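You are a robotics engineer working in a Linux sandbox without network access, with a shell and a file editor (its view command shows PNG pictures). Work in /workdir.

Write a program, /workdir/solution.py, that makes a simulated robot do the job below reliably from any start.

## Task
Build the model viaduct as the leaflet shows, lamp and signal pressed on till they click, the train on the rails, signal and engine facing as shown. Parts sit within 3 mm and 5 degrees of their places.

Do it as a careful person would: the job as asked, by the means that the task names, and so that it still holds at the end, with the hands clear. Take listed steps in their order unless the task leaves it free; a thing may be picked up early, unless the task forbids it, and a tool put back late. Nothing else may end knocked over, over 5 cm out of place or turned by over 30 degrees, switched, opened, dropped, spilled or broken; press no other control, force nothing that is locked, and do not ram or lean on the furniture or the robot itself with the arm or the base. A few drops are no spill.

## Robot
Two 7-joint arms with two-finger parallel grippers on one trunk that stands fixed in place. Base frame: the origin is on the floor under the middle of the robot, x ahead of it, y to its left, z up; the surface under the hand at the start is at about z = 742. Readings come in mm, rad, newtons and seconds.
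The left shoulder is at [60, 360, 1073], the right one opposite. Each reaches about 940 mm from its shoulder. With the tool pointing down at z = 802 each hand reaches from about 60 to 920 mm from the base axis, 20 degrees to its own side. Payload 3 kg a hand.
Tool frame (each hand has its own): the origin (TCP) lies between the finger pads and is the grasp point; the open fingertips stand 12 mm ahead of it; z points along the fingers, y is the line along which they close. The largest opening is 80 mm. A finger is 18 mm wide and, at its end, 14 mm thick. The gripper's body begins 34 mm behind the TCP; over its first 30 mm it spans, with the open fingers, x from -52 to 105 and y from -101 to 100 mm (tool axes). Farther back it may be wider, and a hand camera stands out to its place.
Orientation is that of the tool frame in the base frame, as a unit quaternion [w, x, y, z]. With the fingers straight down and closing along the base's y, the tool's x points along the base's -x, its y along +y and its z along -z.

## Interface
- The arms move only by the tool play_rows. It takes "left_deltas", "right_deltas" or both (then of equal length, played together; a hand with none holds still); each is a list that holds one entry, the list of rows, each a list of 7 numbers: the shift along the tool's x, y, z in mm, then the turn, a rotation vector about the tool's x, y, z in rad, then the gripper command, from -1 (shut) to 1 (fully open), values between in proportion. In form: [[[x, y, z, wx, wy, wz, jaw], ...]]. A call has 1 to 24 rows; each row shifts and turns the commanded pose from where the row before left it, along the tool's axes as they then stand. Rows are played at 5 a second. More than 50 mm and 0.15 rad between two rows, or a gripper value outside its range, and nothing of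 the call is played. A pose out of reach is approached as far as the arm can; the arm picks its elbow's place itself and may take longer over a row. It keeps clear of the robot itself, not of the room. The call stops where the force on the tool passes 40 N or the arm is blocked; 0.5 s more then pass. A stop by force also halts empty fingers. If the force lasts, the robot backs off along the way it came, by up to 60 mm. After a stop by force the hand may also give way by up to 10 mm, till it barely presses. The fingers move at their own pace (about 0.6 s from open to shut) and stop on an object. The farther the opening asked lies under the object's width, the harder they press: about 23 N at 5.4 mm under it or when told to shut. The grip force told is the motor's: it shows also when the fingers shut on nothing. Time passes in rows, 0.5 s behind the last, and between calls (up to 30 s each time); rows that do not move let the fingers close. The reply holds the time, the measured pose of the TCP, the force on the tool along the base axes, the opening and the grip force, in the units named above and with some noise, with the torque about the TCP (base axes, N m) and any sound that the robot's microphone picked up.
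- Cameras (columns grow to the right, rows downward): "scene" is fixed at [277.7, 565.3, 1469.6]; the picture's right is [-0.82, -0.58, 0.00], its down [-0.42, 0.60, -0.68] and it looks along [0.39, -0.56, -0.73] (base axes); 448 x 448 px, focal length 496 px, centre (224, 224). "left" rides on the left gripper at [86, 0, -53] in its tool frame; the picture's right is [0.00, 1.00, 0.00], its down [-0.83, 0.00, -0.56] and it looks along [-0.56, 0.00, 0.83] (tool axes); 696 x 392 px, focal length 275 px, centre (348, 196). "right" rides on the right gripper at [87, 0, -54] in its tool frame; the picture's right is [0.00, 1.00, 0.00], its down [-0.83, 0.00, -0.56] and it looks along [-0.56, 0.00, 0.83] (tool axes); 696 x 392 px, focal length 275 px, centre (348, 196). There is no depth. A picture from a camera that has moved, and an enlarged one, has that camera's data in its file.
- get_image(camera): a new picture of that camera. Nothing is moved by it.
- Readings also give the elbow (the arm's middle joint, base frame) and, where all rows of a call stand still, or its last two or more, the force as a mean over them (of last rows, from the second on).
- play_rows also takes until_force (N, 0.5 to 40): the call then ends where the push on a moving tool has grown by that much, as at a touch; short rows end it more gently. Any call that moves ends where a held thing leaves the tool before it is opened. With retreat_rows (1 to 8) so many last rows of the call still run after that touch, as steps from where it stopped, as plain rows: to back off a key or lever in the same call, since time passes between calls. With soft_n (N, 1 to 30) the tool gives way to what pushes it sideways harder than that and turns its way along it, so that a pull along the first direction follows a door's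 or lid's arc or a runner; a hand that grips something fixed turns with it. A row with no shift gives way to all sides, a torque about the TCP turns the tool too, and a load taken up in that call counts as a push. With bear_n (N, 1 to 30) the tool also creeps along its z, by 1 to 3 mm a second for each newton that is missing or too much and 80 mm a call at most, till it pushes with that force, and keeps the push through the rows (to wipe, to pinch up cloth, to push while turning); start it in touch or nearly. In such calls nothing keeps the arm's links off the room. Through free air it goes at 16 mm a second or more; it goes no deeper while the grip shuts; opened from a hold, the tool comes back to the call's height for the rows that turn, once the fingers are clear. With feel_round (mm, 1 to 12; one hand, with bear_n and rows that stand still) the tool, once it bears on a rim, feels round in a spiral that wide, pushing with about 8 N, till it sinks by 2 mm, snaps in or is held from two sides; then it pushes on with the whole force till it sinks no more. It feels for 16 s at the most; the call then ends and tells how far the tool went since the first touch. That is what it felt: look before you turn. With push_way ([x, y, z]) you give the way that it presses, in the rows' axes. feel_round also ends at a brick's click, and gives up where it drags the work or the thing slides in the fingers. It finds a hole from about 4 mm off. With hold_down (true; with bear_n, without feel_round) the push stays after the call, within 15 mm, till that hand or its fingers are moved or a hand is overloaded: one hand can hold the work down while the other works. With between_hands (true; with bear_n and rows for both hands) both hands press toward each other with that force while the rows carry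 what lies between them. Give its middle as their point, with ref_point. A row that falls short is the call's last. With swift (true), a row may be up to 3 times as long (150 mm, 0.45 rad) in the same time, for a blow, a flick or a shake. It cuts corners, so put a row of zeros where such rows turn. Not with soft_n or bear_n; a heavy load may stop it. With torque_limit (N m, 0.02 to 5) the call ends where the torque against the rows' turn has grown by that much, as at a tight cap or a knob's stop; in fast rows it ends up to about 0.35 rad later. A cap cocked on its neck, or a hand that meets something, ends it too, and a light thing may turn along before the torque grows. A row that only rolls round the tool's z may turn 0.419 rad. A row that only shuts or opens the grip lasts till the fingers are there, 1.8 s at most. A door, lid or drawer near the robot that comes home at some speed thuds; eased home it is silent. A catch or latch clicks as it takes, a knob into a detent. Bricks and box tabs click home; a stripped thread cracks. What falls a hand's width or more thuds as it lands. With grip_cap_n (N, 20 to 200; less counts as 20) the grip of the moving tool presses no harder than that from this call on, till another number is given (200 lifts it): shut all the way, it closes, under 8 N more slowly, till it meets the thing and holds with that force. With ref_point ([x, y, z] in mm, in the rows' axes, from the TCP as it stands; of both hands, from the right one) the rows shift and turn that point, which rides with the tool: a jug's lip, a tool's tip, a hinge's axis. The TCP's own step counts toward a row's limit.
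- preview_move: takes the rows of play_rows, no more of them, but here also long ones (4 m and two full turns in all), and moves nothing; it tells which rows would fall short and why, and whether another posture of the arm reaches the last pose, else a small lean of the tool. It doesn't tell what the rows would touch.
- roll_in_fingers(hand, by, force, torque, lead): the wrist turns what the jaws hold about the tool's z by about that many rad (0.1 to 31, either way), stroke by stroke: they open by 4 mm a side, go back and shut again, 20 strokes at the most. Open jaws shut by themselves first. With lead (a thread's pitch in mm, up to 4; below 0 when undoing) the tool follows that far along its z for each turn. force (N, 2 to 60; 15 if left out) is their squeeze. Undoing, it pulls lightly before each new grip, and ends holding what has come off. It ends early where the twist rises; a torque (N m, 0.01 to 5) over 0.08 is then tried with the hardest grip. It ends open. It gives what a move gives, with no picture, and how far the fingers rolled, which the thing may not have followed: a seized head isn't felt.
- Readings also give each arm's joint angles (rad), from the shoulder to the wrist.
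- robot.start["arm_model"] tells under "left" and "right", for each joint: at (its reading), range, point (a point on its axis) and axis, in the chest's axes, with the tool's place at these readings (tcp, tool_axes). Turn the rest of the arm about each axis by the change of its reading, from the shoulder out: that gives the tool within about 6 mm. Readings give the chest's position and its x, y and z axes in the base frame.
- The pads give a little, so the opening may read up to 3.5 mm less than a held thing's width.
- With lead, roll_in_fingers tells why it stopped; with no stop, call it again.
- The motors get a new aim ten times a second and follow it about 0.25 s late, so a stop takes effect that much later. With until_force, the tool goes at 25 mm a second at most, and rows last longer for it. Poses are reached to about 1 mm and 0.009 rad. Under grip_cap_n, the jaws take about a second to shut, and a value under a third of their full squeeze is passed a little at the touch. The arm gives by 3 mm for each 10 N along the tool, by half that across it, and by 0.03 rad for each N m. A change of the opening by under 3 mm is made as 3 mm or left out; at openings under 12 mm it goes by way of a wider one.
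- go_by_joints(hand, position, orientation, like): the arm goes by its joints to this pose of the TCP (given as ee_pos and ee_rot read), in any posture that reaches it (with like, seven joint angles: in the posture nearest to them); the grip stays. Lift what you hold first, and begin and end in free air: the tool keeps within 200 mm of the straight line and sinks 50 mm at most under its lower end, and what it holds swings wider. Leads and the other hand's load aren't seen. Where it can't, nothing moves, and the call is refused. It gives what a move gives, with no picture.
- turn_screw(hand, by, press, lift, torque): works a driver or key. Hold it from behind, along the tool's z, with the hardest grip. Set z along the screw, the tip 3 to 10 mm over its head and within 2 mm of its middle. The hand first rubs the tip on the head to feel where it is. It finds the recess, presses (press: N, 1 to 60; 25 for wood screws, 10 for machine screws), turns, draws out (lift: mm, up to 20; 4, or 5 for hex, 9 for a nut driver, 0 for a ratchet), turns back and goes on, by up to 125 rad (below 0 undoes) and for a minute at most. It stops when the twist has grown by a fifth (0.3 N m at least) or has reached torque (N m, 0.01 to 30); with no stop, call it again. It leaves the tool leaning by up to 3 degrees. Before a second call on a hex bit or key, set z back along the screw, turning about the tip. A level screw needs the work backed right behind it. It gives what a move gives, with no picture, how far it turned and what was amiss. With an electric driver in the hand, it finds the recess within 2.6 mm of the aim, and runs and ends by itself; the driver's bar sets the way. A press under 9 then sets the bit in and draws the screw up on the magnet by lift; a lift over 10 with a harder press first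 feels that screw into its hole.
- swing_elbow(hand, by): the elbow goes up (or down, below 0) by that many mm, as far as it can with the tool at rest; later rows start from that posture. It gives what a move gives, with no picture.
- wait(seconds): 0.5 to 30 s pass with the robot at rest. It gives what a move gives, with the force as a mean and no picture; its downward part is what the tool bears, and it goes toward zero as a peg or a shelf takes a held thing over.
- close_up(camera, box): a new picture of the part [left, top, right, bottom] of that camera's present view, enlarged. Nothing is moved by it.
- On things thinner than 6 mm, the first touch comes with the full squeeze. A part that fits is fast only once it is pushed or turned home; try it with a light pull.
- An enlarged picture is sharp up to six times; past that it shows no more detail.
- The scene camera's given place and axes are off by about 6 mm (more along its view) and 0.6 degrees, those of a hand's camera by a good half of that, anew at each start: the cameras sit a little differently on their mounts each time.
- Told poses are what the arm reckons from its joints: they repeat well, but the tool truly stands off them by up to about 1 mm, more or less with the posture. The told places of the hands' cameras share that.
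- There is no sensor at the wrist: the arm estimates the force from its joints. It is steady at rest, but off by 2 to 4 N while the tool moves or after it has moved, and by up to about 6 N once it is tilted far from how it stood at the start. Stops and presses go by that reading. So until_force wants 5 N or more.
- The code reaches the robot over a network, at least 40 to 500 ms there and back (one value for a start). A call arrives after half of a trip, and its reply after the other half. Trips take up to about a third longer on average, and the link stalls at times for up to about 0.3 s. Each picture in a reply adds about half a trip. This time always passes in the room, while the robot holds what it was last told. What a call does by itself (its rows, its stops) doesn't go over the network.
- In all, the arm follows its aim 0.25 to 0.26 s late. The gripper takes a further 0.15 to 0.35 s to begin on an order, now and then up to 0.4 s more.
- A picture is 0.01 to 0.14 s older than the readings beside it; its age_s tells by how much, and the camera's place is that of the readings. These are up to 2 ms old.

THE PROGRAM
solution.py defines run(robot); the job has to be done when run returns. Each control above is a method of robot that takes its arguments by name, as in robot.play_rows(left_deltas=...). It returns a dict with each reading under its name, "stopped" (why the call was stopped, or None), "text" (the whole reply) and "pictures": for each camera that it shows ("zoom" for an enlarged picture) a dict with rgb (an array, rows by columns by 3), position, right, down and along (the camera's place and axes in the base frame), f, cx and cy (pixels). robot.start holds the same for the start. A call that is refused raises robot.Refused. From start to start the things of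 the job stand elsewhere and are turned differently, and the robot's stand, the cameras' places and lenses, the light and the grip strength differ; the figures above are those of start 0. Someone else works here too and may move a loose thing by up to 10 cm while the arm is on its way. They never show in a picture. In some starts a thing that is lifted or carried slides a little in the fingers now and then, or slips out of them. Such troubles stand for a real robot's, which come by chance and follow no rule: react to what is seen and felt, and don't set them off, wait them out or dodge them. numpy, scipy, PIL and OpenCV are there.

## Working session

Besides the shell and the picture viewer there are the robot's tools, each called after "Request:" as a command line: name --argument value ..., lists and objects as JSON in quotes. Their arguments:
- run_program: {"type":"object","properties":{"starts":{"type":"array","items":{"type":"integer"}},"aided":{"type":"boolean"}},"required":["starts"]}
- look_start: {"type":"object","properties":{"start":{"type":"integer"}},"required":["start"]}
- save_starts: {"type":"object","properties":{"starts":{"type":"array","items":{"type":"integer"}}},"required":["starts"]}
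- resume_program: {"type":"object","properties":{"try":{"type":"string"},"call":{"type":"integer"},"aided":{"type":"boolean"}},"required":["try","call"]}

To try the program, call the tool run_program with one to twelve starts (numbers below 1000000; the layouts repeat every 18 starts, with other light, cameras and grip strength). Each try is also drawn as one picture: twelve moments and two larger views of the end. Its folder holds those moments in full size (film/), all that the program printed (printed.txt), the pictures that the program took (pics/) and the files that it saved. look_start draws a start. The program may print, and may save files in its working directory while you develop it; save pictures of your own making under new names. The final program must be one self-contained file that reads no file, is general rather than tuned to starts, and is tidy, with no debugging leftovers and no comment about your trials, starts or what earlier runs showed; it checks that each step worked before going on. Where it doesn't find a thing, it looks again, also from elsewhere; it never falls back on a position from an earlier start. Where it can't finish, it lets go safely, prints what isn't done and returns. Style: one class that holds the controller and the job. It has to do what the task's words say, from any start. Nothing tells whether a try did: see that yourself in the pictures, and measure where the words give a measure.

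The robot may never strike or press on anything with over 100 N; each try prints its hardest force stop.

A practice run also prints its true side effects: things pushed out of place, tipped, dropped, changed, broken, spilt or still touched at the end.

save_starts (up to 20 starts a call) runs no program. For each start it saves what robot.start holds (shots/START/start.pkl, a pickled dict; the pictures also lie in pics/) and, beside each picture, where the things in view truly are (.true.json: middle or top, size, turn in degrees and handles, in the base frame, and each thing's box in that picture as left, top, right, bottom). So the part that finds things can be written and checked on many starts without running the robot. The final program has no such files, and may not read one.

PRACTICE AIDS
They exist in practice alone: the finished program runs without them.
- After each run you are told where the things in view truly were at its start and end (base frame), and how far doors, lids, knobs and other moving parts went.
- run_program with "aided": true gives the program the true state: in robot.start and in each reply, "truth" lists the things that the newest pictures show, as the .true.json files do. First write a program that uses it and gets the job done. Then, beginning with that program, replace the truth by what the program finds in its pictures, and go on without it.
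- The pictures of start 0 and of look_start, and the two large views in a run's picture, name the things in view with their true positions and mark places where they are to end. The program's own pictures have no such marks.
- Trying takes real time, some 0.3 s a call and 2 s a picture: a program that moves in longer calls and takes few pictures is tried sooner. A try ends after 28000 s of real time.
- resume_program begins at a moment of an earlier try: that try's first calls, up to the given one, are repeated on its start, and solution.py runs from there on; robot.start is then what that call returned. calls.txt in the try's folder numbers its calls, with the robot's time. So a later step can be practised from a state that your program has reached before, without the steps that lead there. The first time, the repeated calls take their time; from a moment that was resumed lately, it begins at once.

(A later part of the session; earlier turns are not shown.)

```bash
cd /workdir; sed -n 560,1075p src/60_job.py
```

```text
    def cloud_at_turn(self, slot, part):
        """What will stand about the part when the slot's turn has come."""
        earlier = [other for other in self.slots[:slot.number] if not other.part]
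        used = [other for other in self.parts if not other.slot and other.kind is not slot.kind
                and any(other.kind is step.kind for step in earlier)]
        return np.vstack([self.cloud([part, *used]),
                          *(apply(self.base.frame @ step.place, step.kind.skin) for step in earlier)])

    def free_spots(self, kind, cloud, aside=False):
        """Level spots, on the mat or before it, with much room about them, the best first: in the middle, or aside."""
        near, right, far, left = self.mat
        spots = [np.array([x, y, TABLE_Z - 2 * (x < near)])
                 for x in np.arange(near - 115, far - 40, 25) for y in range(-330, 331, 30)
                 if (abs(x - near) > kind.radius or kind.radius > 70)
                 and right + 40 < y < left - 70 - kind.radius and 375 < x < 720]
        cloud = cloud[::5]

        def worth(spot):
            room = (np.linalg.norm(cloud[:, :2] - spot[:2], axis=1) - 0.9 * (cloud[:, 2] - TABLE_Z).clip(0, 80)).min()
            detour = np.hypot(spot[0] - 500, abs(spot[1]) - 250 * aside)
            return min(room, 50 + kind.radius) - (0.3 if aside else 0.12) * detour

        chosen = []
        for spot in sorted(spots, key=worth, reverse=True):
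            if all(np.linalg.norm(spot - other) > (50 if kind.name in POSTS else 90) for other in chosen):
                chosen.append(spot)
        return chosen[:14 if kind.name in POSTS else 6]

    def costs_at(self, kind, frame, grasps, cloud, seating=False):
        return grasp_costs(list(self.arms.values()), kind, frame, grasps, cloud, seating)

    def take_costs(self, part, grasps, cloud):
        takings = [SimpleNamespace(frame=grasp.taking, opening=grasp.opening) for grasp in grasps]
        return self.costs_at(part.kind, part.frame, takings, cloud)

    def options(self, part, slot, grasps):
        """What each hand and grasp costs for taking the part, and for seating it either way round in the slot."""
        kind, later = part.kind, self.cloud_at_turn(slot, part)
        twins = kind.symmetry if kind.name != 'lamp' else [pose()]
        unfit = [seating_cost(kind, grasp) for grasp in grasps]
        seat = [1.5 * self.costs_at(kind, self.base.frame @ slot.place @ twin, grasps, later, True) + unfit
                for twin in twins]
        return SimpleNamespace(part=part, slot=slot, grasps=grasps, twins=twins, seat=np.array(seat), later=later,
                               take=self.take_costs(part, grasps, self.cloud([part])))

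    def grasps_for(self, part, slot, makeshift):
        """The part's usual grasps, and if asked for the best makeshift ones too."""
        grasps = grasps_of(part.kind, part.frame)
        if makeshift:
            options = self.options(part, slot, part.kind.pinches())
            grasps += best_for_each_move(part.kind, options.grasps, np.vstack([options.take, *options.seat]))
        return grasps

    def plan(self, options, spot=None, early=False):
        """The best next move of a part toward its slot, by way of the spot if need be; an early one ends there."""
        part, twins, leave = options.part, options.twins, options.seat.copy()
        unrest = 2 * max(0, self.mishaps[options.slot.number] - 1)
        own = [grasp.cost for grasp in options.grasps] + unrest * self.random.random(len(options.grasps))
        ends = [self.base.frame @ options.slot.place @ twin for twin in twins]
        if spot is not None:
            cloud = np.vstack([self.cloud([part]), options.later]) if early else self.cloud([part])
            stages = stages_at(spot, part.kind, part.frame, cloud)
            between = [self.costs_at(part.kind, stage, options.grasps, cloud) for stage in stages]
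            between = np.reshape(between, (-1, *options.take.shape))
            for _ in range(4):
                onward = (between + own + leave.min(0)).min((1, 2), keepdims=True)
                onward = onward.clip(0, 99) if early else onward
                leave = np.concatenate([options.seat, between + REGRASP_COST + onward])
            ends += stages
        leave[:early * len(twins)] = np.inf
        total = leave + options.take + own
        end, hand, grasp = np.unravel_index(total.argmin(), total.shape)
        twin = twins[end] if end < len(twins) else None
        return SimpleNamespace(cost=total.min(), part=part, slot=options.slot, early=early, hand=HANDS[hand],
                               grasp=options.grasps[grasp], meeting=None, end=ends[end], twin=twin)

    def best_plan(self, parts, slot, early=False):
        """The cheapest next move of any of the parts toward the slot, with usual grasps if they will do; or None."""
        cheapest = partial(min, key=lambda plan: plan.cost)
        post = slot.kind.name in POSTS
        best, enough = SimpleNamespace(cost=np.inf), REGRASP_COST * (3.5 if post else 2.2)
        for makeshift in (False, True)[:1 if post else 2]:
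            choices = [self.options(part, slot, self.grasps_for(part, slot, makeshift)) for part in parts]
            choices = [options for options in choices if np.isfinite(options.take.min())]
            best = cheapest([best, *(self.plan(options, early=early) for options in choices)])
            for options in choices if best.cost > REGRASP_COST + 5 else ():
                cloud = np.vstack([self.cloud([options.part]), options.later])
                for spot in self.free_spots(slot.kind, cloud, early and not post):
                    if not early or post or np.linalg.norm(spot[:2] - options.part.frame[:2, 3]) > 60:
                        best = cheapest(best, self.plan(options, spot, early))
                    if best.cost < enough:
                        return best
            if best.cost < enough:
                break
        if np.isfinite(best.cost):
            return best
        return cheapest(filter(None, (self.plan_hand_over(part, slot) for part in parts)), default=None)

    def plan_hand_over(self, part, slot):
        """A move in which a part that can't be turned upright on the table is passed from one hand to the other."""
        kind, cloud = part.kind, self.cloud([part])
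        if part.frame[2, 2] > 0.8 or kind.radius < 70:
            return None
        grasps = kind.pinches()
        own = np.array([grasp.cost for grasp in grasps])
        take = self.costs_at(kind, part.frame, grasps, cloud) + own
        takers = varied(grasps, posture_costs(kind, pose(TABLE_Z * Z), grasps) + own)
        pairs = [(cost + more - 4 * first.frame[:3, 2] @ second.frame[:3, 2], giver, first, second)
                 for giver in (0, 1) for cost, first in varied(grasps, take[giver]) for more, second in takers
                 if np.linalg.norm(first.frame[:3, 3] - second.frame[:3, 3]) > 60
                 and first.frame[:3, 2] @ second.frame[:3, 2] > -0.993]
        pairs = (pair for pair in sorted(pairs, key=lambda pair: pair[0]) if hands_apart(*pair[2:], 20))
        stages = [stage for spot in self.free_spots(kind, cloud)
                  for stage in stages_at(spot, kind, part.frame, cloud) if stage[2, 2] > 0.9]
        for cost, giver, first, second in islice(pairs, 100):
            meeting = meeting_pose(self.arms.values(), kind, (first, second)[::1 - 2 * giver], cloud)
            if meeting is None:
                continue
            leave = [self.costs_at(kind, stage, [second], cloud)[1 - giver, 0] for stage in stages]
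            if np.isfinite(min(leave, default=np.inf)):
                return SimpleNamespace(cost=cost, part=part, slot=slot, early=False, hand=HANDS[giver], grasp=first,
                                       meeting=meeting, second=second, end=stages[np.argmin(leave)], twin=None)
        return None

    def cheapest_take(self, part, cloud):
        grasps = grasps_of(part.kind, part.frame)
        return (self.take_costs(part, grasps, cloud) + [grasp.cost for grasp in grasps]).min()

    def last_slot_for(self, part):
        return [slot for slot in self.slots if slot.kind is part.kind and not slot.part][-1]

    def move_aside(self, part):
        return self.best_plan([part], self.last_slot_for(part), early=True) if part.early_moves < 3 else None

    def clear_away(self, part, slot):
        return self.best_plan([part], slot) if part.kind is slot.kind else self.move_aside(part)

    def lift_out(self, slot):
        """A move that takes the slot's part out again, which then no longer counts as built in; or None."""
        part = slot.part
        self.unseat(part)
        plan = self.move_aside(part)
        if plan is None:
            self.enter(part, slot)
        return plan

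    def dig_out(self, part):
        """A move that lifts out one of the built parts between which a loose one lies out of reach; or None."""
        if np.isfinite(self.take_costs(part, part.kind.pinches(), self.cloud([part])).min()):
            return None
        free = [slot.part for slot in self.built() if slot.kind.name not in POSTS and not self.bears_others(slot)]
        for group in (*combinations(free, 1), *combinations(free, 2)):
            if np.isfinite(self.cheapest_take(part, self.cloud([part, *group]))):
                if plan := self.lift_out(group[0].slot):
                    return plan
        return None

    def dismantle(self):
        """A move that lifts off the part that was built in last."""
        slot = self.built()[-1]
        plan = None if slot.part.pressed else self.lift_out(slot)
        if plan is None:
            raise RuntimeError(f'the {slot.kind.name} is in the way and cannot be lifted off')
        return plan

    def rescue(self, part, slot):
        """A move for a part that has fallen on the model or that the growing model would shut in; else None."""
        if part.pressed:
            return None
        if self.on_model(apply(part.frame, part.kind.centre)):
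            return self.clear_away(part, slot) or self.dig_out(part)
        if part.kind is not slot.kind and np.linalg.norm(part.frame[:2, 3] - self.base.frame[:2, 3]) < 330:
            later = self.cheapest_take(part, self.cloud_at_turn(self.last_slot_for(part), part))
            if later > 6 and self.cheapest_take(part, self.cloud([part])) < later - 2:
                return self.move_aside(part)
        return None

    def next_move(self, slot):
        """First what covers the slot or may be caught in the model, else the slot's part, else what hems that in."""
        if self.bears_others(slot):
            return self.dismantle()
        for part in self.loose():
            if plan := self.rescue(part, slot):
                return plan
        for part in self.loose():
            if gap_between(slot.kind, self.base.frame @ slot.place, apply(part.frame, part.kind.skin), 3) < 3:
                if plan := self.clear_away(part, slot):
                    return plan
                self.doubt(part)
                raise RuntimeError(f'the {part.kind.name} is in the way')
        parts = self.loose(slot.kind)
        if plan := self.best_plan(parts, slot):
            return plan
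        neighbours = [(np.linalg.norm(other.frame[:2, 3] - spot) - other.kind.radius, other) for part in parts
                      for spot in (part.frame[:2, 3], (480, 0)) for other in self.loose() if other is not part]
        for distance, other in sorted(neighbours, key=lambda item: item[0]):
            if distance < 130 and (plan := self.move_aside(other)):
                return plan
        for part in parts:
            self.doubt(part)
        raise RuntimeError(f'there is no way to take the {slot.kind.name} to its place')

    # ------------------------------------------------------------ handling

    def take(self, plan):
        """Goes over the part, looks again, and grips it; gives the plan as it then stands."""
        part = plan.part
        for _ in range(4):
            note_plan(plan) #D
            hand, grasp = plan.hand, plan.grasp
            if abs(self.opening[hand] - grasp.opening) > 1:
                self.set_jaws(hand, grasp.opening)
            self.go(hand, shifted(part.frame @ grasp.taking, 50 * way_off(part.frame @ grasp.taking)))
            if self.measure_loose(hand, part) < 5:
                break
            plan = self.best_plan([part], plan.slot, plan.early)
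            if plan is None:
                raise RuntimeError(f'the {part.kind.name} cannot be taken where it now lies')
        else:
            raise RuntimeError(f'the {part.kind.name} does not keep still')
        target = part.frame @ grasp.taking
        self.move(hand, shifted(target, 35 * way_off(target)))
        if not self.feel_toward(hand, target, 7, 5, slack=2):
            self.doubt(part)
            raise RuntimeError(f'the fingers met something on their way to the {part.kind.name}')
        self.load[hand] = self.grip(hand, part, grasp, target)
        part.frame = None
        return plan

    def grip(self, hand, part, grasp, target):
        """Shuts the fingers at a grasp's pose; gives the load that they then hold."""
        self.set_jaws(hand, 0)
        if abs(self.gap(hand) + 1 - grasp.width) > 3.5:
            self.phantoms.append((part.kind, apply(target @ inverse(grasp.taking), part.kind.centre)))
            raise RuntimeError(f'the fingers missed the {part.kind.name}')
        off_centre = twist_between(pose(), inverse(self.tool(hand)) @ target) * (1, 0, 1, 0, 1, 0)
        return SimpleNamespace(part=part, width=grasp.width, opening=grasp.opening,
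                               offset=twisted(inverse(grasp.frame), off_centre, np.zeros(3)))

    def look_at_load(self, hand, around=()):
        """Measures the held part; gives the picture, in which that part now counts as blocking the view."""
        load = self.load[hand]
        view = self.look(hand, np.vstack([apply(self.tool(hand) @ load.offset, load.part.kind.corners), *around]))
        self.measure_load(hand, view)
        view.blockers.append((load.part.kind, view.tool @ load.offset))
        return view

    def release(self, hand):
        self.set_jaws(hand, self.load[hand].opening)
        load = self.load.pop(hand)
        load.part.frame = self.tool(hand) @ load.offset
        self.back_off(hand)

    def set_down(self, hand, frame):
        """Leaves the held part on the table."""
        load = self.load[hand]
        self.go(hand, shifted(frame @ inverse(load.offset), 25 * Z))
        self.look_at_load(hand)
        target = frame @ inverse(load.offset)
        if angle_between(target, self.aim[hand]) > 12:
            raise RuntimeError(f'the {load.part.kind.name} has swung round in the fingers')
        self.move(hand, shifted(target, 9 * Z))
        self.feel_toward(hand, shifted(target, -7 * Z), 5, 1.5, slack=10)
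        wide = min(80, load.opening + 24)
        if crowding(target, wide, self.cloud()) < 2 and height_over_table(fingers(wide), target) > 2:
            load.opening = wide
        self.release(hand)
        load.part.frame = shifted(load.part.frame, (frame[2, 3] - load.part.frame[2, 3]) * Z)

    def hand_over(self, plan):
        """Passes the held part to the other hand."""
        giver, taker = plan.hand, other_hand(plan.hand)
        load = self.load[giver]
        self.go(giver, plan.meeting @ inverse(load.offset))
        self.look_at_load(giver)
        target = self.tool(giver) @ load.offset @ plan.second.frame
        self.set_jaws(taker, plan.second.opening)
        self.travel(taker, target @ pose(-60 * Z))
        self.move(taker, target)
        taken = self.grip(taker, load.part, plan.second, target)
        self.set_jaws(giver, load.opening)
        self.load = {taker: taken}
        self.play(giver, line(self.aim[giver], self.aim[giver] @ pose(-60 * Z), 10))

    def line_up(self, hand, slot, twin, views, height):
        """Brings the held part to a height over its slot; gives the poses of the part and the tool that seat it."""
        load = self.load[hand]
        goal = self.base.frame @ slot.place @ twin
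        for leeway in (2.5, 2.5, 3.2, 4):
            target = shifted(goal @ inverse(load.offset), height * Z)
            if angle_between(target, self.aim[hand]) > 6:
                self.rise(hand, 20)
                self.go(hand, shifted(target, 12 * Z))
            self.move(hand, shifted(target, max(0, self.aim[hand][2, 3] - target[2, 3] - 8) * Z), target)
            around = [apply(goal, slot.kind.corners) + 25 * spread for spread in (X, Y, -X, -Y, -Z)]
            view = self.look_at_load(hand, around)
            held = view.tool @ load.offset
            goal = self.measure_model([*views, view], slot) @ twin
            if slot.kind.name == 'lamp':
                goal = upright_like(goal, held)
            miss = apply(shifted(goal, height * Z), slot.kind.corners) - apply(held, slot.kind.corners)
            note('miss', np.abs(miss).max(0)) #D
            if np.linalg.norm(miss * (1, 1, 0.5), axis=1).max() < leeway:
                return goal, goal @ inverse(held) @ self.aim[hand]
        raise RuntimeError(f'the {slot.kind.name} will not line up')

    def land(self, hand, target, height, force=7, step=1.5, depth=2.5, slack=3):
        """Lowers the held part from a height at which it is clear of the model; gives how high it comes to rest."""
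        if self.aim[hand][2, 3] < target[2, 3] + height - 3:
            self.rise(hand, target[2, 3] + height - self.aim[hand][2, 3])
        self.move(hand, shifted(target, (height - 1.5) * Z))
        self.feel_toward(hand, shifted(target, -depth * Z), force, step, slack)
        note('landed', self.tool(hand)[2, 3] - target[2, 3]) #D
        return self.tool(hand)[2, 3] - target[2, 3]

    def seat(self, hand, slot, target, height):
        """Lowers the held part into its slot, feeling round if it lands high; tells whether it went in."""
        if slot.kind.name in POSTS:
            return self.find_stud(hand, target, height) and self.press_on(hand)
        if slot.kind.name in INLAYS:
            return self.find_groove(hand, target, height)
        limit = 3.2 if slot.place[2, 3] < self.base.kind.high[2] else 2
        first = self.land(hand, target, height)
        sides = (shifted(target, 2.2 * self.base.frame[:3, :3] @ side) for side in (Y, -Y, X, -X))
        low_enough = first < limit or any(self.land(hand, aim, height) < min(limit, first - 0.6) for aim in sides)
        return low_enough and not self.has_swung(hand)

    def has_swung(self, hand):
        """Whether a bump has turned the held part in the fingers."""
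        before = self.load[hand].offset
        self.look_at_load(hand)
        return angle_between(before, self.load[hand].offset) > 8

    def find_stud(self, hand, target, height):
        self.clicked = False
        sides = [0 * X, *(turn(Z, heading) @ X for heading in (0, 180, 60, 240, 120, 300))]
        return any(self.land(hand, shifted(target, 1.3 * side), height, 6, 1.2, slack=8) < 5.5 for side in sides)

    def find_groove(self, hand, target, height):
        """With one end on the rim a long part lands only a little higher than when it is in: this compares."""
        for across in (0, 1.8, -1.8):
            earlier = []
            for along in (0, 2.4, 0, -2.4, 1.2, -1.2, 3.6, -3.6):
                aim = shifted(target, self.base.frame[:3, :2] @ (along, across))
                landing = self.land(hand, aim, height, depth=5.5, slack=0)
                if landing > 4:
                    break
                if earlier and landing < min(2.2, max(earlier) - 1.3, min(earlier) + 0.8):
                    return True
                earlier.append(landing)
        return False

    def outlooks(self, hand, slot, over):
        """Poses near the one over a slot from which the held part doesn't hide it; a parapet needs a step back."""
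        sides = [side * 55 * over[:3, 1] for side in (1, -1)]
        sides.sort(key=lambda side: np.linalg.norm((over[:3, 3] + side)[:2] - (60, 360 * SIDE[hand])))
        steps = (50, 30, 0) if slot.kind.name == 'parapet' else (0,)
        return [shifted(over, side + step * unit(over[:3, 0] * (1, 1, 0))) for step in steps for side in sides]

    def build_in(self, hand, slot, twin):
        """Carries the held part to its slot, seats it and lets go."""
        load, cloud = self.load[hand], self.cloud()
        goal = self.base.frame @ slot.place @ twin
        clear = (rise for rise in range(11, 60, 2) if gap_between(slot.kind, shifted(goal, rise * Z), cloud, 4) >= 4)
        height = next(clear, 60)
        over = shifted(goal @ inverse(load.offset), (height + 18) * Z)
        self.go(hand, next((tool for tool in self.outlooks(hand, slot, over) if self.way_to(hand, tool, 10)), over))
        views = [self.look_at_load(hand, [apply(goal, 1.5 * slot.kind.corners) - 40 * Z])]
        self.go(hand, shifted(self.measure_model(views, slot) @ twin @ inverse(load.offset), (height + 12) * Z))
        for _ in range(3):
            goal, target = self.line_up(hand, slot, twin, views, height)
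            if self.seat(hand, slot, target, height):
                load.part.pressed = slot.kind.name in POSTS
                self.release(hand)
                return self.check_built_in(hand, slot, load.part, goal)
            self.rise(hand, height)
        raise RuntimeError(f'the {slot.kind.name} does not go in')

    def press_on(self, hand):
        """Presses a post that has found its stud harder and harder; tells whether it clicked home.

        The studs stand outside the deck's supports, so the push is kept leaning toward the model's middle.
        """
        inward = -self.base.frame[:3, 1]
        touch, start, lean = self.tool(hand)[:3, 3], self.aim[hand], np.zeros(3)
        for depth in range(4, 30, 3):
            if self.clicked or np.linalg.norm(self.reading[hand + '_force']) > 33:
                break
            lean += 0.7 * (touch + 0.4 * inward - self.tool(hand)[:3, 3]) * (1, 1, 0) + 0.4 * inward
            lean *= min(1, 0.4 * depth / np.linalg.norm(lean))
            self.feel_toward(hand, shifted(start, lean - depth * Z), 25, 1.2)
            note('press', depth, lean, (self.tool(hand)[:3, 3] - touch) @ self.base.frame[:3, :3]) #D
        self.play(hand, line(self.aim[hand], at_height(start, self.tool(hand)[2, 3] - 0.5), 4))
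        note('pressed', self.clicked, self.tool(hand)[2, 3] - touch[2]) #D
        return self.clicked

    def check_built_in(self, hand, slot, part, goal):
        view = self.look(hand, apply(goal, 1.6 * slot.kind.corners - 0.6 * slot.kind.centre))
        if self.seated([view], part, slot, goal) < VERY_SURE:
            self.lose(part)
            raise RuntimeError(f'the {slot.kind.name} does not sit right')
        self.enter(part, slot)

    # ------------------------------------------------------------ the job

    def advance(self, slot):
        """Moves a part into the slot, or a stage nearer to it."""
        goal = self.base.frame @ slot.place
        for part in self.loose(slot.kind):
            if sits_at(part.kind, part.frame, goal) and part.pressed == (part.kind.name in POSTS):
                return self.enter(part, slot)
            if part.pressed and np.linalg.norm(part.frame[:3, 3] - goal[:3, 3]) < 6:
                raise RuntimeError(f'the {part.kind.name} has clicked on askew')
        self.inspected = False
        plan = self.take(self.next_move(slot))
        plan.part.early_moves += plan.early
        self.rise(plan.hand, 25)
        if plan.meeting is not None:
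            self.hand_over(plan)
            self.set_down(other_hand(plan.hand), plan.end)
        elif plan.twin is None:
            self.set_down(plan.hand, plan.end)
        else:
            self.build_in(plan.hand, slot, plan.twin)

    def inspect(self):
        """Looks the model over from both ends."""
        for end in (-70, 70):
            point = apply(self.base.frame, (end, 0, 125))
            hand = 'left' if point[1] > self.base.frame[1, 3] else 'right'
            self.review(self.views_from(hand, [(point, heading, 25, 210) for heading in (-35, 35)], 1.9))
        self.inspected = True

    def put_away(self, hand):
        """Gets rid of the held part on a free spot: lying as it can rest if possible, else just as it hangs."""
        load = self.load[hand]
        kind, cloud, jaws = load.part.kind, self.cloud(), fingers(load.opening)
        grasp, spots = SimpleNamespace(frame=inverse(load.offset), opening=load.opening), self.free_spots(kind, cloud)
        stages = [stage for spot in spots for stage in stages_at(spot, kind, self.tool(hand) @ load.offset, cloud)]
        costs = [grasp_costs([self.arms[hand]], kind, stage, [grasp], cloud)[0, 0] for stage in stages]
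        targets = [stages[i] @ grasp.frame for i in np.argsort(costs)[:12] if np.isfinite(costs[i])]
        for spot, heading in product(spots, (0, 45, -45, 90, -90)):
            tool = pose(spot, turn(Z, heading) @ turn(Y, 180))
            lowest = min(height_over_table(kind, tool @ load.offset), height_over_table(jaws, tool))
            targets.append(shifted(tool, -lowest * Z))
        target = next((target for target in targets if self.way_to(hand, shifted(target, 12 * Z))), targets[0])
        self.go(hand, shifted(target, 45 * Z))
        spare = min(height_over_table(form, target) for form in (HAND_BODY, jaws))
        self.feel_toward(hand, shifted(target, -min(spare, 20) * Z), 6, 3)
        self.release(hand)
        self.lose(load.part)

    def withdraw(self):
        """Frees the hands from whatever they touch or hold."""
        for hand in HANDS:
            if hand not in self.load and self.opening[hand] == 0:
                self.set_jaws(hand, min(80, self.gap(hand) + 9))
            if hand in self.load:
                self.rise(hand, 25)
                self.put_away(hand)
            elif self.aim[hand][2, 3] < TABLE_Z + 200:
                self.back_off(hand)

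    def recover(self, spot, swing):
        """Clears up after a mishap at a spot, and looks how things stand now."""
        self.withdraw()
        if not self.missed():
            self.look_around(spot, swing)

    def build(self):
        """Works on the first empty slot till there is none; after a mishap it clears up and looks again first."""
        spot = None
        for _ in range(130):
            number = next((slot.number for slot in self.slots if not slot.part), len(self.slots))
            swing = 25 * self.mishaps[number] - 25
            try:
                note_state(self) if spot is None else 0 #D
                if spot is not None:
                    self.recover(spot, swing)
                    spot = None
                elif number in INSPECTIONS and not self.inspected:
                    self.inspect()
                elif number == len(self.slots):
                    return
                elif self.missed() or any(part.kind is self.slots[number].kind for part in self.lost()):
                    self.look_for_lost(swing)
                else:
                    self.advance(self.slots[number])
            except self.setbacks as mishap:
                note('MISHAP', mishap) #D
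                self.mishaps[number] += 1
                spot = min((self.tool(hand)[:3, 3] for hand in HANDS), key=lambda position: position[2])
                if self.mishaps[number] > 11:
                    raise
        raise RuntimeError('the work gets no further')

    def run(self):
        try:
            self.survey()
            self.build()
        except self.setbacks as mishap:
            missing = ', '.join(slot.kind.name for slot in self.slots if not slot.part)
            print(f'Gave up: {mishap}. Not built in: {missing or "nothing, but the last check is not done"}.')
        for step in (self.withdraw, self.withdraw, *(partial(self.park, hand) for hand in HANDS)):
            try:
                step()
            except self.setbacks as mishap:
                print(f'Could not clear the hands away: {mishap}.')


def run(robot):
    ViaductBuilder(robot).run()
```

```bash
cd /workdir; sed -n 296,312p src/60_job.py; cat src/35_find.py
```

```text
        return views

    def find_bench(self):
        """Finds the mat and, roughly, the base."""
        for hand, x, y in (('left', 680, 0), ('right', 720, 0), ('left', 620, 120), ('right', 620, -120)):
            views = self.views_from(hand, [((x, y, TABLE_Z), 0, 18, 440)], 1)
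            layer = cache(partial(plan_layer, views, BENCH))
            found = search(views, layer, BENCH, self.base.kind, self.base.kind.rests[:1], [], count=2)
            sureness, _, frame = max(found, key=lambda item: item[0], default=(0, None, None))
            note('bench', sureness, frame) #D
            if sureness > 0.2:
                self.base.frame = frame
                self.mat = find_mat(layer, BENCH)
                self.fixtures = find_leaflets(layer, BENCH, self.mat)
                return
        raise RuntimeError('the base is nowhere to be seen')

# ---------------------------------------------------------------- finding things in pictures

# Brightness, red over green and green over blue (logarithms, against the grey mat), then the leeway of each.
PAINTS = {
    'baize': (-0.1, -0.4, 0.14, 0.45, 0.15, 0.1),
    'ballast': (0.05, 0.08, 0.09, 0.55, 0.12, 0.11), 'black': (-0.6, 0.08, 0.04, 0.5, 0.12, 0.12),
    'brass': (0.05, 0.17, 0.8, 0.45, 0.12, 0.3), 'brick': (-0.35, 0.6, 0.27, 0.45, 0.24, 0.15),
    'cream': (0.45, 0.06, 0.19, 0.45, 0.07, 0.08), 'dark green': (-0.45, -0.24, 0.16, 0.38, 0.13, 0.11),
    'door': (-0.55, -0.12, -0.04, 0.4, 0.16, 0.1), 'earth': (-0.3, 0.2, 0.27, 0.45, 0.12, 0.2),
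    'glass': (0.42, 0.06, 0.42, 0.45, 0.11, 0.2), 'grass': (-0.04, -0.12, 0.75, 0.4, 0.1, 0.22),
    'green': (-0.35, -0.5, 0.5, 0.45, 0.18, 0.18), 'load': (-0.3, 0.2, 0.6, 0.9, 0.12, 0.7),
    'mat': (-0.03, 0.0, 0.0, 0.35, 0.06, 0.05), 'paper': (0.55, 0.02, 0.04, 0.5, 0.08, 0.09),
    'pale brick': (-0.02, 0.44, 0.26, 0.42, 0.19, 0.14), 'pit': (0.0, 0.14, 0.28, 0.8, 0.13, 0.2),
    'red': (-0.25, 0.72, 0.25, 0.4, 0.25, 0.22), 'scarlet': (-0.1, 0.95, 0.12, 0.45, 0.35, 0.15),
    'slate': (-0.25, -0.01, -0.04, 0.4, 0.08, 0.06), 'steel': (0.5, 0.0, 0.03, 0.45, 0.08, 0.08),
    'stone': (0.35, 0.13, 0.33, 0.45, 0.09, 0.15), 'wall': (0.1, 0.09, 0.14, 0.5, 0.1, 0.12),
    'water': (-0.05, -0.4, -0.07, 0.45, 0.15, 0.1), 'white': (0.55, 0.04, 0.11, 0.36, 0.08, 0.09),
    'wood': (0.45, 0.15, 0.28, 0.35, 0.07, 0.1), 'yellow': (-0.05, 0.27, 1.05, 0.5, 0.12, 0.3),
}
MAT_COLOUR = np.array([4.73, 0.10, 0.04], np.float32)
SHADOW_TINT = np.array([1, -0.12, -0.1], np.float32)
SURE, VERY_SURE = 0.4, 0.55
CELL = 2.0
MAT_SIZE = np.array([330, 760])
LEAFLET_WIDTH = 420
# The marks that tell which way round a nearly symmetric part lies: their paint, and points on them.
MARKS = {'base': ('cream', [(-70 + x, -44 + y, 10) for x in (-8, 0, 8) for y in (-4, 4)]),
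         'deck': ('brass', [(x, 21.5, z) for x in (-103, 103) for z in (18, 20, 21.5)])}
SLEEPERS = [(x, 0, 9) for x in range(-96, 97, 6)]


def tones(image):
    return np.stack([image.mean(-1), image[..., 0] - image[..., 1], image[..., 1] - image[..., 2]], -1)


def packed(colours):
    return np.rint(80 * colours + 110).clip(0, 255).astype(np.uint8)


def unpacked(colours):
    return (colours.astype(np.float32) - 110) / 80


def likeness(colours, paint, shade=0.0, shadow=0.0):
    """How well colours suit a paint, 0 to 1, on a face that should be 'shade' and may be 'shadow' darker than a top."""
    spec = np.array(PAINTS[paint], np.float32)
    miss = colours - spec[:3]
    miss[..., 0] += shade
    miss -= miss[..., :1].clip(-np.reshape(shadow, (-1, 1)), 0) * SHADOW_TINT
    return 1 / (1 + ((miss / spec[3:]) ** 2).sum(-1) ** 2 / 4)


def in_daylight(paints, upward):
    """The paints as they look on faces whose normals point up by so much: brick that faces the light looks pale."""
    return np.where((paints == 'brick') & (upward > 0.8), 'pale brick', paints)


def told_camera(picture):
    axes = np.column_stack([picture['right'], picture['down'], picture['along']])
    return pose(picture['position'], Rotation.from_matrix(axes).as_matrix())


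def balanced(image, grey):
    """A picture's colours against the grey mat's, which is sought near the given one; and the mat's colour.

    In burnt-out spots a channel reads too low: they get at least the warm tint that all the pale paints have.
    """
    colours = tones(cv2.GaussianBlur(log_light(image), (0, 0), 1.0))
    sparse, centre = colours[::4, ::4].reshape(-1, 3), grey
    for share in (0.02, 0.05, 0.1):
        near = sparse[(np.abs(sparse - (grey[0], *centre[1:])) < (0.4, 0.08, 0.07)).all(1)]
        centre = np.median(near, axis=0) if len(near) > share * len(sparse) else grey
    colours -= centre
    burnt = cv2.GaussianBlur((image > 250).astype(np.float32), (0, 0), 1.0)
    colours[..., 1] += burnt[..., 0] * (0.09 - colours[..., 1]).clip(0)
    colours[..., 2] += burnt[..., 1] * 0.1
    return colours, centre


def make_view(picture, camera, tool, gap, grey=MAT_COLOUR):
    """A hand's picture made ready for use: with its colours balanced and the fingers masked."""
    image = np.ascontiguousarray(picture['rgb'], np.uint8)
    colours, grey = balanced(image, grey)
    view = SimpleNamespace(image=image, colours=packed(colours), grey=grey, camera=camera, tool=tool, f=picture['f'],
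                           centre=np.array([picture['cx'], picture['cy']]) - 0.5,
                           blockers=[(fingers(round(gap), 1.0), tool)], mask=np.full(image.shape[:2], 255, np.uint8))
    return masked(view, view.blockers)


def masked(view, bodies):
    """The view without the pixels that the (shape, pose) pairs cover."""
    mask = view.mask.copy()
    for form, frame in bodies:
        for s in form.solids:
            outline = cv2.convexHull(project(view, apply(frame, s.points))[0].clip(-2e4, 2e4).astype(np.int32))
            cv2.fillConvexPoly(mask, outline, 0)
    return SimpleNamespace(**{**vars(view), 'mask': mask})


def plan_layer(views, area, z):
    """The pictures laid on the level plane at height z over area (x0, y0, x1, y1), in cells, rows along x.

    Gives the mean colour, the mean direction of edges (as cosine and sine of twice their normal's angle)
    and the number of pictures that show each cell.
    """
    rows, columns = int((area[2] - area[0]) / CELL), int((area[3] - area[1]) / CELL)
    colours, edges = np.zeros((rows, columns, 3), np.float32), np.zeros((rows, columns, 2), np.float32)
    count = np.zeros((rows, columns, 1), np.float32)
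    fine = CELL / 2
    for view in views:
        origin = np.array([area[0] - fine / 2, area[1] - fine / 2, z]) - view.camera[:3, 3]
        lens = np.array([[view.f, 0, view.centre[0]], [0, view.f, view.centre[1]], [0, 0, 1]])
        warp = lens @ view.camera[:3, :3].T @ np.column_stack([fine * Y, fine * X, origin])
        flat, seen = (cv2.warpPerspective(image, warp, (2 * columns, 2 * rows),
                                          flags=cv2.INTER_LINEAR | cv2.WARP_INVERSE_MAP)
                      for image in (view.colours, view.mask))
        seen = cv2.erode((seen == 255).astype(np.uint8), np.ones((5, 5), np.uint8))
        left, top, width, height = cv2.boundingRect(seen[::2, ::2].copy())
        if width == 0:
            continue
        cells = np.s_[top:top + height, left:left + width]
        crop = np.s_[2 * top:2 * (top + height), 2 * left:2 * (left + width)]
        flat = cv2.GaussianBlur(unpacked(flat[crop]), (0, 0), 0.7)
        dx, dy = (cv2.Sobel(flat, cv2.CV_32F, a, b, scale=0.25) for a, b in ((0, 1), (1, 0)))
        xx, xy, yy = (np.einsum('ijk,ijk->ij', a, b) for a, b in ((dx, dx), (dx, dy), (dy, dy)))
        direction = np.dstack([xx - yy, 2 * xy]) / (xx + yy + 0.14 ** 2)[..., None]
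        weight = seen[crop][::2, ::2, None]
        colours[cells] += weight * flat[::2, ::2]
        edges[cells] += weight * cv2.GaussianBlur(direction, (0, 0), 1.1)[::2, ::2]
        count[cells] += weight
    return colours / np.maximum(count, 1), edges / np.maximum(count, 1), count[..., 0]


def look_from_above(kind, rest):
    """A few surface points with their paint, and edge points with their direction, that show from above."""
    back = inverse(rest)
    eye = apply(back, 5000 * Z)
    up = back[:3, 2]
    faces, edges = kind.faces, kind.edges
    spots = np.flatnonzero((faces.normals @ up > 0.5) & (faces.points @ up + rest[2, 3] < 100))
    for slant in (X, -X, Y, -Y):
        spots = spots[~hidden(kind.planes, faces.points[spots], apply(back, 5000 * Z + 1200 * slant))]
    tops = (edges.normals @ up > 0.2).sum(1)
    flat = np.abs(unit(edges.half) @ up) < 0.9
    showing = (tops == 1) | (tops == 2) & (edges.crisp == 1)
    lines = np.flatnonzero(flat & showing & (edges.points @ up + rest[2, 3] < 100))
    lines = lines[~hidden(kind.planes, edges.points[lines], eye)]
    random = np.random.default_rng(0)
    spots = random.permutation(spots)[:40]
    length = np.linalg.norm(edges.half[lines], axis=1)
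    lines = random.choice(lines, min(len(lines), 70), replace=False, p=length / length.sum())
    points, along = edges.points[lines], edges.half[lines]
    if kind.name == 'track' and rest[2, 2] > 0.9:
        points, along = np.vstack([points[:40], SLEEPERS]), np.vstack([along[:40], [Y] * len(SLEEPERS)])
    along = along @ rest[:3, :3].T
    return (apply(rest, faces.points[spots]), in_daylight(faces.paints[spots], faces.normals[spots] @ up),
            apply(rest, points), np.arctan2(along[:, 1], along[:, 0]) + np.pi / 2)


def likely_poses(layer, area, kind, rest, level, taken, count, depth):
    """The best matches (score, pose), seen from above, of a kind lying in one way on a top at height 'level'.

    Where its two ends differ, each third of the headings has its own best matches, so that both ways round are kept.
    """
    spots, paints, lines, normals = look_from_above(kind, rest)
    reach = np.linalg.norm(np.vstack([spots, lines])[:, :2], axis=1).max()
    pad = int(reach / CELL) + 2
    maps = {}

    def padded(z, paint):
        key = (4 * round((level + z) / 4), paint)
        if key not in maps:
            colours, edges, seen = layer(key[0])
            image = edges if paint is None else np.where(seen > 0, likeness(colours, paint), 0.5)[..., None]
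            maps[key] = np.pad(image.transpose(2, 0, 1), ((0, 0), (pad, pad), (pad, pad))).astype(np.float32)
        return maps[key]

    rows, columns = layer(4 * round(level / 4))[2].shape
    reversible = any(angle_between(pose(rotation=turn(Z, 180)) @ rest, rest @ twin) < 20 for twin in kind.symmetry)
    sectors, span = (1, 180) if reversible else (3, 360)
    best, best_yaw = np.zeros((2, sectors, rows, columns), np.float32)
    for yaw in np.arange(0, span - 0.1, 90 / int(np.clip(0.55 * reach, 9, 90))):
        rotation, sector = turn(Z, yaw)[:2, :2] / CELL, int(sectors * yaw / span)
        colour, edge = np.zeros((2, rows, columns), np.float32)
        for (i, j), z, paint in zip(np.rint(spots[:, :2] @ rotation.T).astype(int) + pad, spots[:, 2], paints):
            colour += padded(z, paint)[0, i:i + rows, j:j + columns]
        for (i, j), z, angle in zip(np.rint(lines[:, :2] @ rotation.T).astype(int) + pad,
                                    lines[:, 2], 2 * (normals + np.radians(yaw))):
            cosine, sine = padded(z, None)[:, i:i + rows, j:j + columns]
            edge += cv2.addWeighted(cosine, np.cos(angle), sine, np.sin(angle), 0)
        score = edge * colour ** 2
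        best_yaw[sector, score > best[sector]] = yaw
        np.maximum(best[sector], score, out=best[sector])
    peaks = np.argwhere((best == ndimage.maximum_filter(best, (1, 9, 9))) & (best > 0))
    peaks = peaks[np.argsort(-best[tuple(peaks.T)])][:10 * count * sectors]
    matches = ((best[s, i, j] / len(lines) / len(spots) ** 2,
                pose((area[0] + CELL * i, area[1] + CELL * j, level), turn(Z, best_yaw[s, i, j])) @ rest)
               for s, i, j in peaks)
    return list(islice((match for match in matches if not overlaps(kind, match[1], taken, depth)), count * sectors))


def overlaps(kind, frame, bodies, depth=2.5):
    """Whether the shape reaches into any of the (shape, pose) pairs."""
    points = apply(frame, kind.faces.points[:250])
    middle = apply(frame, kind.centre)
    for form, place in bodies:
        if np.linalg.norm(apply(place, form.centre) - middle) < form.radius + kind.radius:
            gaps = clearance(form.planes, apply(inverse(place), points)).min(1)
            if (gaps < 0).mean() > 0.04 * depth or gaps.min() < -depth:
                return True
    return False


def colour_match(views, form, frame, others):
    """How well the visible surface has its paints, 0 to 1, and how much of it the pictures show."""
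    pick = slice(1200)
    points, normals = apply(frame, form.faces.points[pick]), form.faces.normals[pick] @ frame[:3, :3].T
    paints = in_daylight(form.faces.paints[pick], normals[:, 2])
    suits, showing = {}, 0.0
    for view in views:
        pixels = project(view, points)[0]
        seen = (unit(view.camera[:3, 3] - points) * normals).sum(1) > 0.25
        seen[seen] = ~hidden(form.planes, form.faces.points[pick][seen], apply(inverse(frame), view.camera[:3, 3]))
        possible = seen.sum()
        seen &= in_picture(view, pixels, 2)
        seen[seen] = unblocked(view, points[seen], others)
        showing = max(showing, seen.sum() / max(possible, 1))
        for paint in set(paints[seen]):
            chosen = seen & (paints == paint)
            shade = 0.3 * (1 - normals[chosen, 2].clip(0))
            shadow = (1 - np.linalg.norm(points[chosen] - view.tool[:3, 3], axis=1) / 200).clip(0)
            colours = unpacked(lookup(view.colours, pixels[chosen]))
            suits.setdefault(paint, []).extend(likeness(colours, paint, shade, shadow))
    if not suits:
        return 0.0, 0.0
    means = [np.log(np.mean(values) + 0.03) for values in suits.values()]
    return np.exp(np.average(means, weights=[len(values) ** 0.5 for values in suits.values()])), showing


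def level_moves(form, reach):
    return np.array([[reach, 0, 0, 0, 0, 0], [0, reach, 0, 0, 0, 0], [0, 0, 0, 0, 0, min(reach / form.radius, 0.2)]])


def settle(views, kind, frame, others, reach=4.0, loose=1.0):
    """Fits a thing that rests on a top to the pictures; gives its pose and how sure that is, 0 to 1.

    'loose' scales how far its height and lean may give, though it can't be sunk in the table.
    In being sure, each picture is allowed a small error of its own.
    """
    start = slide_to_edges(views, kind, frame, others, level_moves(kind, reach), reach)
    lean = loose * (1.5 if kind.radius < 70 else 0.6)
    stiffness = stiffness_of((reach, reach, 0.7 * loose), (lean, lean, 1.25 * reach))
    frame, support, _ = snap_to_edges(views, kind, start, others, stiffness, spreads=(1.5, 0.8, 0.4))
    possible = np.exp(-(min(0, height_over_table(kind, frame) + 3.5) / 4) ** 2)
    if len(views) < 2:
        return frame, possible * sureness_of(support, *colour_match(views, kind, frame, others))
    verdicts, leeway = [], stiffness_of((1, 1, 0.5), (0.5, 0.5, 1))
    for view in views:
        own, support, _ = snap_to_edges([view], kind, frame, others, leeway, spreads=(0.8, 0.4))
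        verdicts.append((support, *colour_match([view], kind, own, others)))
    supports, colours, showing = np.array(verdicts).T
    return frame, possible * np.average(sureness_of(supports, colours, showing.max()), weights=showing ** 2 + 1e-6)


def settle_lengthwise(views, kind, frame, others, loose=1.0):
    """As settle, but a long part, whose ends tell little, is tried at several places along its length."""
    frame, sureness = settle(views, kind, frame, others, loose=loose)
    shifts = (-24, -16, -8, 8, 16, 24) if kind.radius > 70 and sureness > 0.15 else ()
    tries = [settle(views, kind, frame @ pose(shift * X), others, loose=loose) for shift in shifts]
    if kind.name in INLAYS:
        tries = [fit for fit in tries
                 if any(in_picture(view, project(view, apply(fit[0], kind.corners))[0]).all() for view in views)]
    best = max(tries, key=lambda item: item[1], default=(frame, sureness))
    return best if best[1] > sureness + 0.1 else (frame, sureness)


def best_views(views, point, count=3):
    """The pictures that show a point largest and nearest to their middle."""
    def worth(view):
        pixel, depth = project(view, point)
        edge = min(*pixel, *(np.array(view.image.shape[1::-1]) - pixel))
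        return min(edge * depth / view.f, 40) * view.f / depth
    return sorted((view for view in views if worth(view) > 0), key=worth, reverse=True)[:count]


def right_way_round(views, kind, frame):
    """Of a nearly symmetric part's two headings, the one in which its marks show."""
    if kind.name not in MARKS:
        return frame
    paint, marks = MARKS[kind.name]

    def marked(heading):
        total = 0.0
        for view in views:
            pixels = project(view, apply(heading, marks))[0]
            total += likeness(unpacked(lookup(view.colours, pixels)), paint) @ in_picture(view, pixels)
        return total
    return max((frame, frame @ pose(rotation=turn(Z, 180))), key=marked)


def right_way_up(views, kind, frame, others):
    """The track's plain underside fits wherever the track does: it lies the right way up if its rails show."""
    if kind.name == 'track' and frame[2, 2] < -0.9:
        upright, sureness = settle(views, kind, frame @ pose(kind.high[2] * Z, turn(X, 180)), others)
        if sureness > 0.3:
            return upright
    return frame


def find_mat(layer, area):
    """The grey mat's near, right, far and left edge."""
    colours, _, seen = layer(TABLE_Z)
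    grey = likeness(colours, 'mat') - likeness(colours, 'wood') - likeness(colours, 'baize')
    grey = np.where(seen > 0, grey - 0.1, 0)
    cover = cv2.matchTemplate(grey.astype(np.float32), np.ones((MAT_SIZE / CELL).astype(int), np.float32), cv2.TM_CCORR)
    corner = area[:2] + CELL * (np.array(np.unravel_index(cover.argmax(), cover.shape)) - 0.5)
    return np.r_[corner, corner + MAT_SIZE]


def find_leaflets(layer, area, mat):
    """Points all over the leaflets, which stand behind the mats and lean back: the viaduct's and the neighbour's."""
    colours, _, seen = layer(TABLE_Z)
    corners = np.array([[mat[2] + 8, mat[1]], [mat[2] + 20, mat[3]]])
    (top, first), (bottom, last) = ((corners - area[:2]) / CELL).astype(int).clip(0)
    strip = np.s_[top:bottom, first:last]
    paper = 1 - likeness(colours[strip], 'wood') + likeness(colours[strip], 'paper')
    covered = np.where(seen[strip] > 0, paper, 1).mean(0)
    right = area[1] + CELL * (first + np.convolve(covered, np.ones(int(LEAFLET_WIDTH / CELL)), 'valid').argmax())
    ys = np.r_[np.arange(right - 12, right + LEAFLET_WIDTH + 16, 8), np.arange(mat[1] - 420, mat[1] - 32, 8)]
    return np.array([(mat[2] + 4 + 0.57 * height, y, TABLE_Z + height) for y in ys for height in range(0, 275, 10)])


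def find_strangers(views, known, mat):
    """Points over whatever stands on the neighbour's green mat, to the right of the grey one."""
    area = (mat[0] + 8, mat[1] - 200, mat[2] - 8, mat[1] - 30)
    colours, _, seen = plan_layer([masked(view, known) for view in views], area, TABLE_Z)
    strange = ndimage.binary_opening((likeness(colours, 'baize') < 0.15) & (seen > 0), iterations=4)
    spots = area[:2] + 3 * CELL * np.argwhere(ndimage.binary_dilation(strange)[::3, ::3])
    return np.array([(x, y, TABLE_Z + height) for x, y in spots for height in (10, 25, 38)]).reshape(-1, 3)


def refined(views, kind, guess, known, loose):
    """A list with the match (sureness, kind, pose) that a guess leads to; empty if a known thing is there."""
    near = best_views(views, apply(guess, kind.centre))
    frame, sureness = settle(near, kind, guess, known, loose=loose)
    if loose > 1:
        frame, sureness = settle(near, kind, frame, known, 3, loose)
    if overlaps(kind, frame, known, 2.5 + loose / 4):
        return []
    frame = right_way_round(best_views(views, frame[:3, 3], 8), kind, frame)
    return [(sureness, kind, right_way_up(near, kind, frame, known))]


def search(views, layer, area, kind, rests, known, level=TABLE_Z, count=4, loose=1.0):
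    """Fair matches of a kind within the area and clear of the known things, as (sureness, kind, pose)."""
    guesses, wanted = [], (18 if kind.radius < 40 else 8) * count // (1 + len(rests) // 2)
    for rest in rests:
        for score, frame in likely_poses(layer, area, kind, rest, level, known, max(3, wanted), 1.5 + loose):
            colour, showing = colour_match(best_views(views, apply(frame, kind.centre)), kind, frame, known)
            guesses.append((colour * min(1.0, 0.4 + showing) * score ** 0.5, frame))
    guesses.sort(key=lambda item: -item[0])
    return [match for _, guess in guesses[:2 * count + len(rests) - 1]
            for match in refined(views, kind, guess, known, loose)]


def area_about(spot, reach):
    return (*(spot[:2] - reach), *(spot[:2] + reach))


def search_closely(views, kind, spot, known, hint=None):
    """The best match (sureness, pose) of a kind that lies or leans near a spot, on the table or on known things."""
    area = area_about(spot, kind.radius + 45)
    layer = cache(partial(plan_layer, views, area))
    skins = [apply(frame, form.skin) for form, frame in known]
    beneath = [skin[np.linalg.norm(skin[:, :2] - spot[:2], axis=1) < 25, 2] for skin in skins]
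    tops = sorted({TABLE_Z + 8 * round((heights.max() - TABLE_Z) / 8) for heights in beneath if len(heights)})
    found = [] if hint is None else refined(views, kind, hint, known, 3)
    for level, rests in product([TABLE_Z, *tops[-3:]], (kind.rests, kind.leanings)):
        found += search(views, layer, area, kind, rests, known, level, 2, loose=5)
    best = 0.0, None
    for sureness, _, frame in found:
        resting = max(frame[2, :3] @ (rest @ twin)[2, :3] for rest in kind.rests for twin in kind.symmetry) > 0.99
        if not resting or height_over_table(kind, frame) > 4:
            sureness -= 0.05 if gap_between(kind, frame, np.vstack(skins), 6) < 5 else 0.2
        if sureness > best[0]:
            best = sureness, frame
    return best


def better_match(view, kind, frame, sureness, others):
    """Another way of lying, at about the same place, if it suits the picture clearly better; gives pose and sureness.

    A way that explains only a strip of what a sure fit covers doesn't count.
    """
    def covered(place):
        return ConvexHull(project(view, apply(place, kind.corners))[0]).volume

    spot = apply(frame, kind.centre)
    area = area_about(spot, kind.radius + 45)
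    rivals = search([view], cache(partial(plan_layer, [view], area)), area, kind, kind.rests, others, count=2, loose=3)
    rivals = [(rival, score) for score, _, rival in rivals if np.linalg.norm(apply(rival, kind.centre) - spot) < 25
              and (sureness < SURE or covered(rival) > 0.7 * covered(frame))]
    rival, score = max(rivals, key=lambda item: item[1], default=(None, 0))
    return (nearest_twin(kind, rival, frame), score) if score > max(SURE, sureness) + 0.1 else (frame, sureness)


def sight_base(view, kind, frame, reaches):
    """The base's pose as one picture shows it and the weight (root of the information) of that; None if unclear."""
    if in_picture(view, project(view, apply(frame, kind.edges.points))[0], 10).mean() < 0.4:
        return None
    for reach in reaches:
        shifts = np.hstack([view.camera[:3, :3].T * reach, np.zeros((3, 3))])
        frame = slide_to_edges([view], kind, frame, [], shifts, reach)
        frame = slide_to_edges([view], kind, frame, [], level_moves(kind, reach / 2), reach / 2)
    leeway, told = stiffness_of((5, 5, 5), (1, 1, 1)), stiffness_of((0.3, 0.3, 0.3), (0.06, 0.06, 0.06))
    frame, support, information = snap_to_edges([view], kind, frame, [], leeway, spreads=(2, 1, 0.5, 0.25))
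    spread = np.linalg.inv(information + leeway) + np.linalg.inv(told)
    return (frame, np.linalg.cholesky(np.linalg.inv(spread)).T) if support > 0.5 else None


def calibrate(views, kind, frame, reaches):
    """How a camera truly sits on its mount, from pictures of the base: the correction, the base's pose, the misfit."""
    sightings = [(view.camera, *sighting) for view in views if (sighting := sight_base(view, kind, frame, reaches))]
    if len(sightings) < 3:
        return pose(), frame, np.inf

    def poses_of(unknowns):
        return twisted(pose(), unknowns[:6], np.zeros(3)), pose((*unknowns[6:8], TABLE_Z), turn(Z, unknowns[8]))

    def misfit(unknowns):
        mount, base = poses_of(unknowns)
        misses = [unknowns[:6] / (5, 5, 5, 0.01, 0.01, 0.01)]
        for camera, seen, weight in sightings:
            seen = camera @ mount @ inverse(camera) @ seen
            misses.append(weight @ np.r_[apply(seen, kind.centre) - apply(base, kind.centre),
                                         rotation_between(base, seen)])
        return np.concatenate(misses)

    guess = np.r_[np.zeros(6), frame[:2, 3], np.degrees(np.arctan2(frame[1, 0], frame[0, 0]))]
    result = least_squares(misfit, guess, loss='soft_l1', x_scale='jac')
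    return *poses_of(result.x), np.sqrt(np.mean(result.fun ** 2))
```

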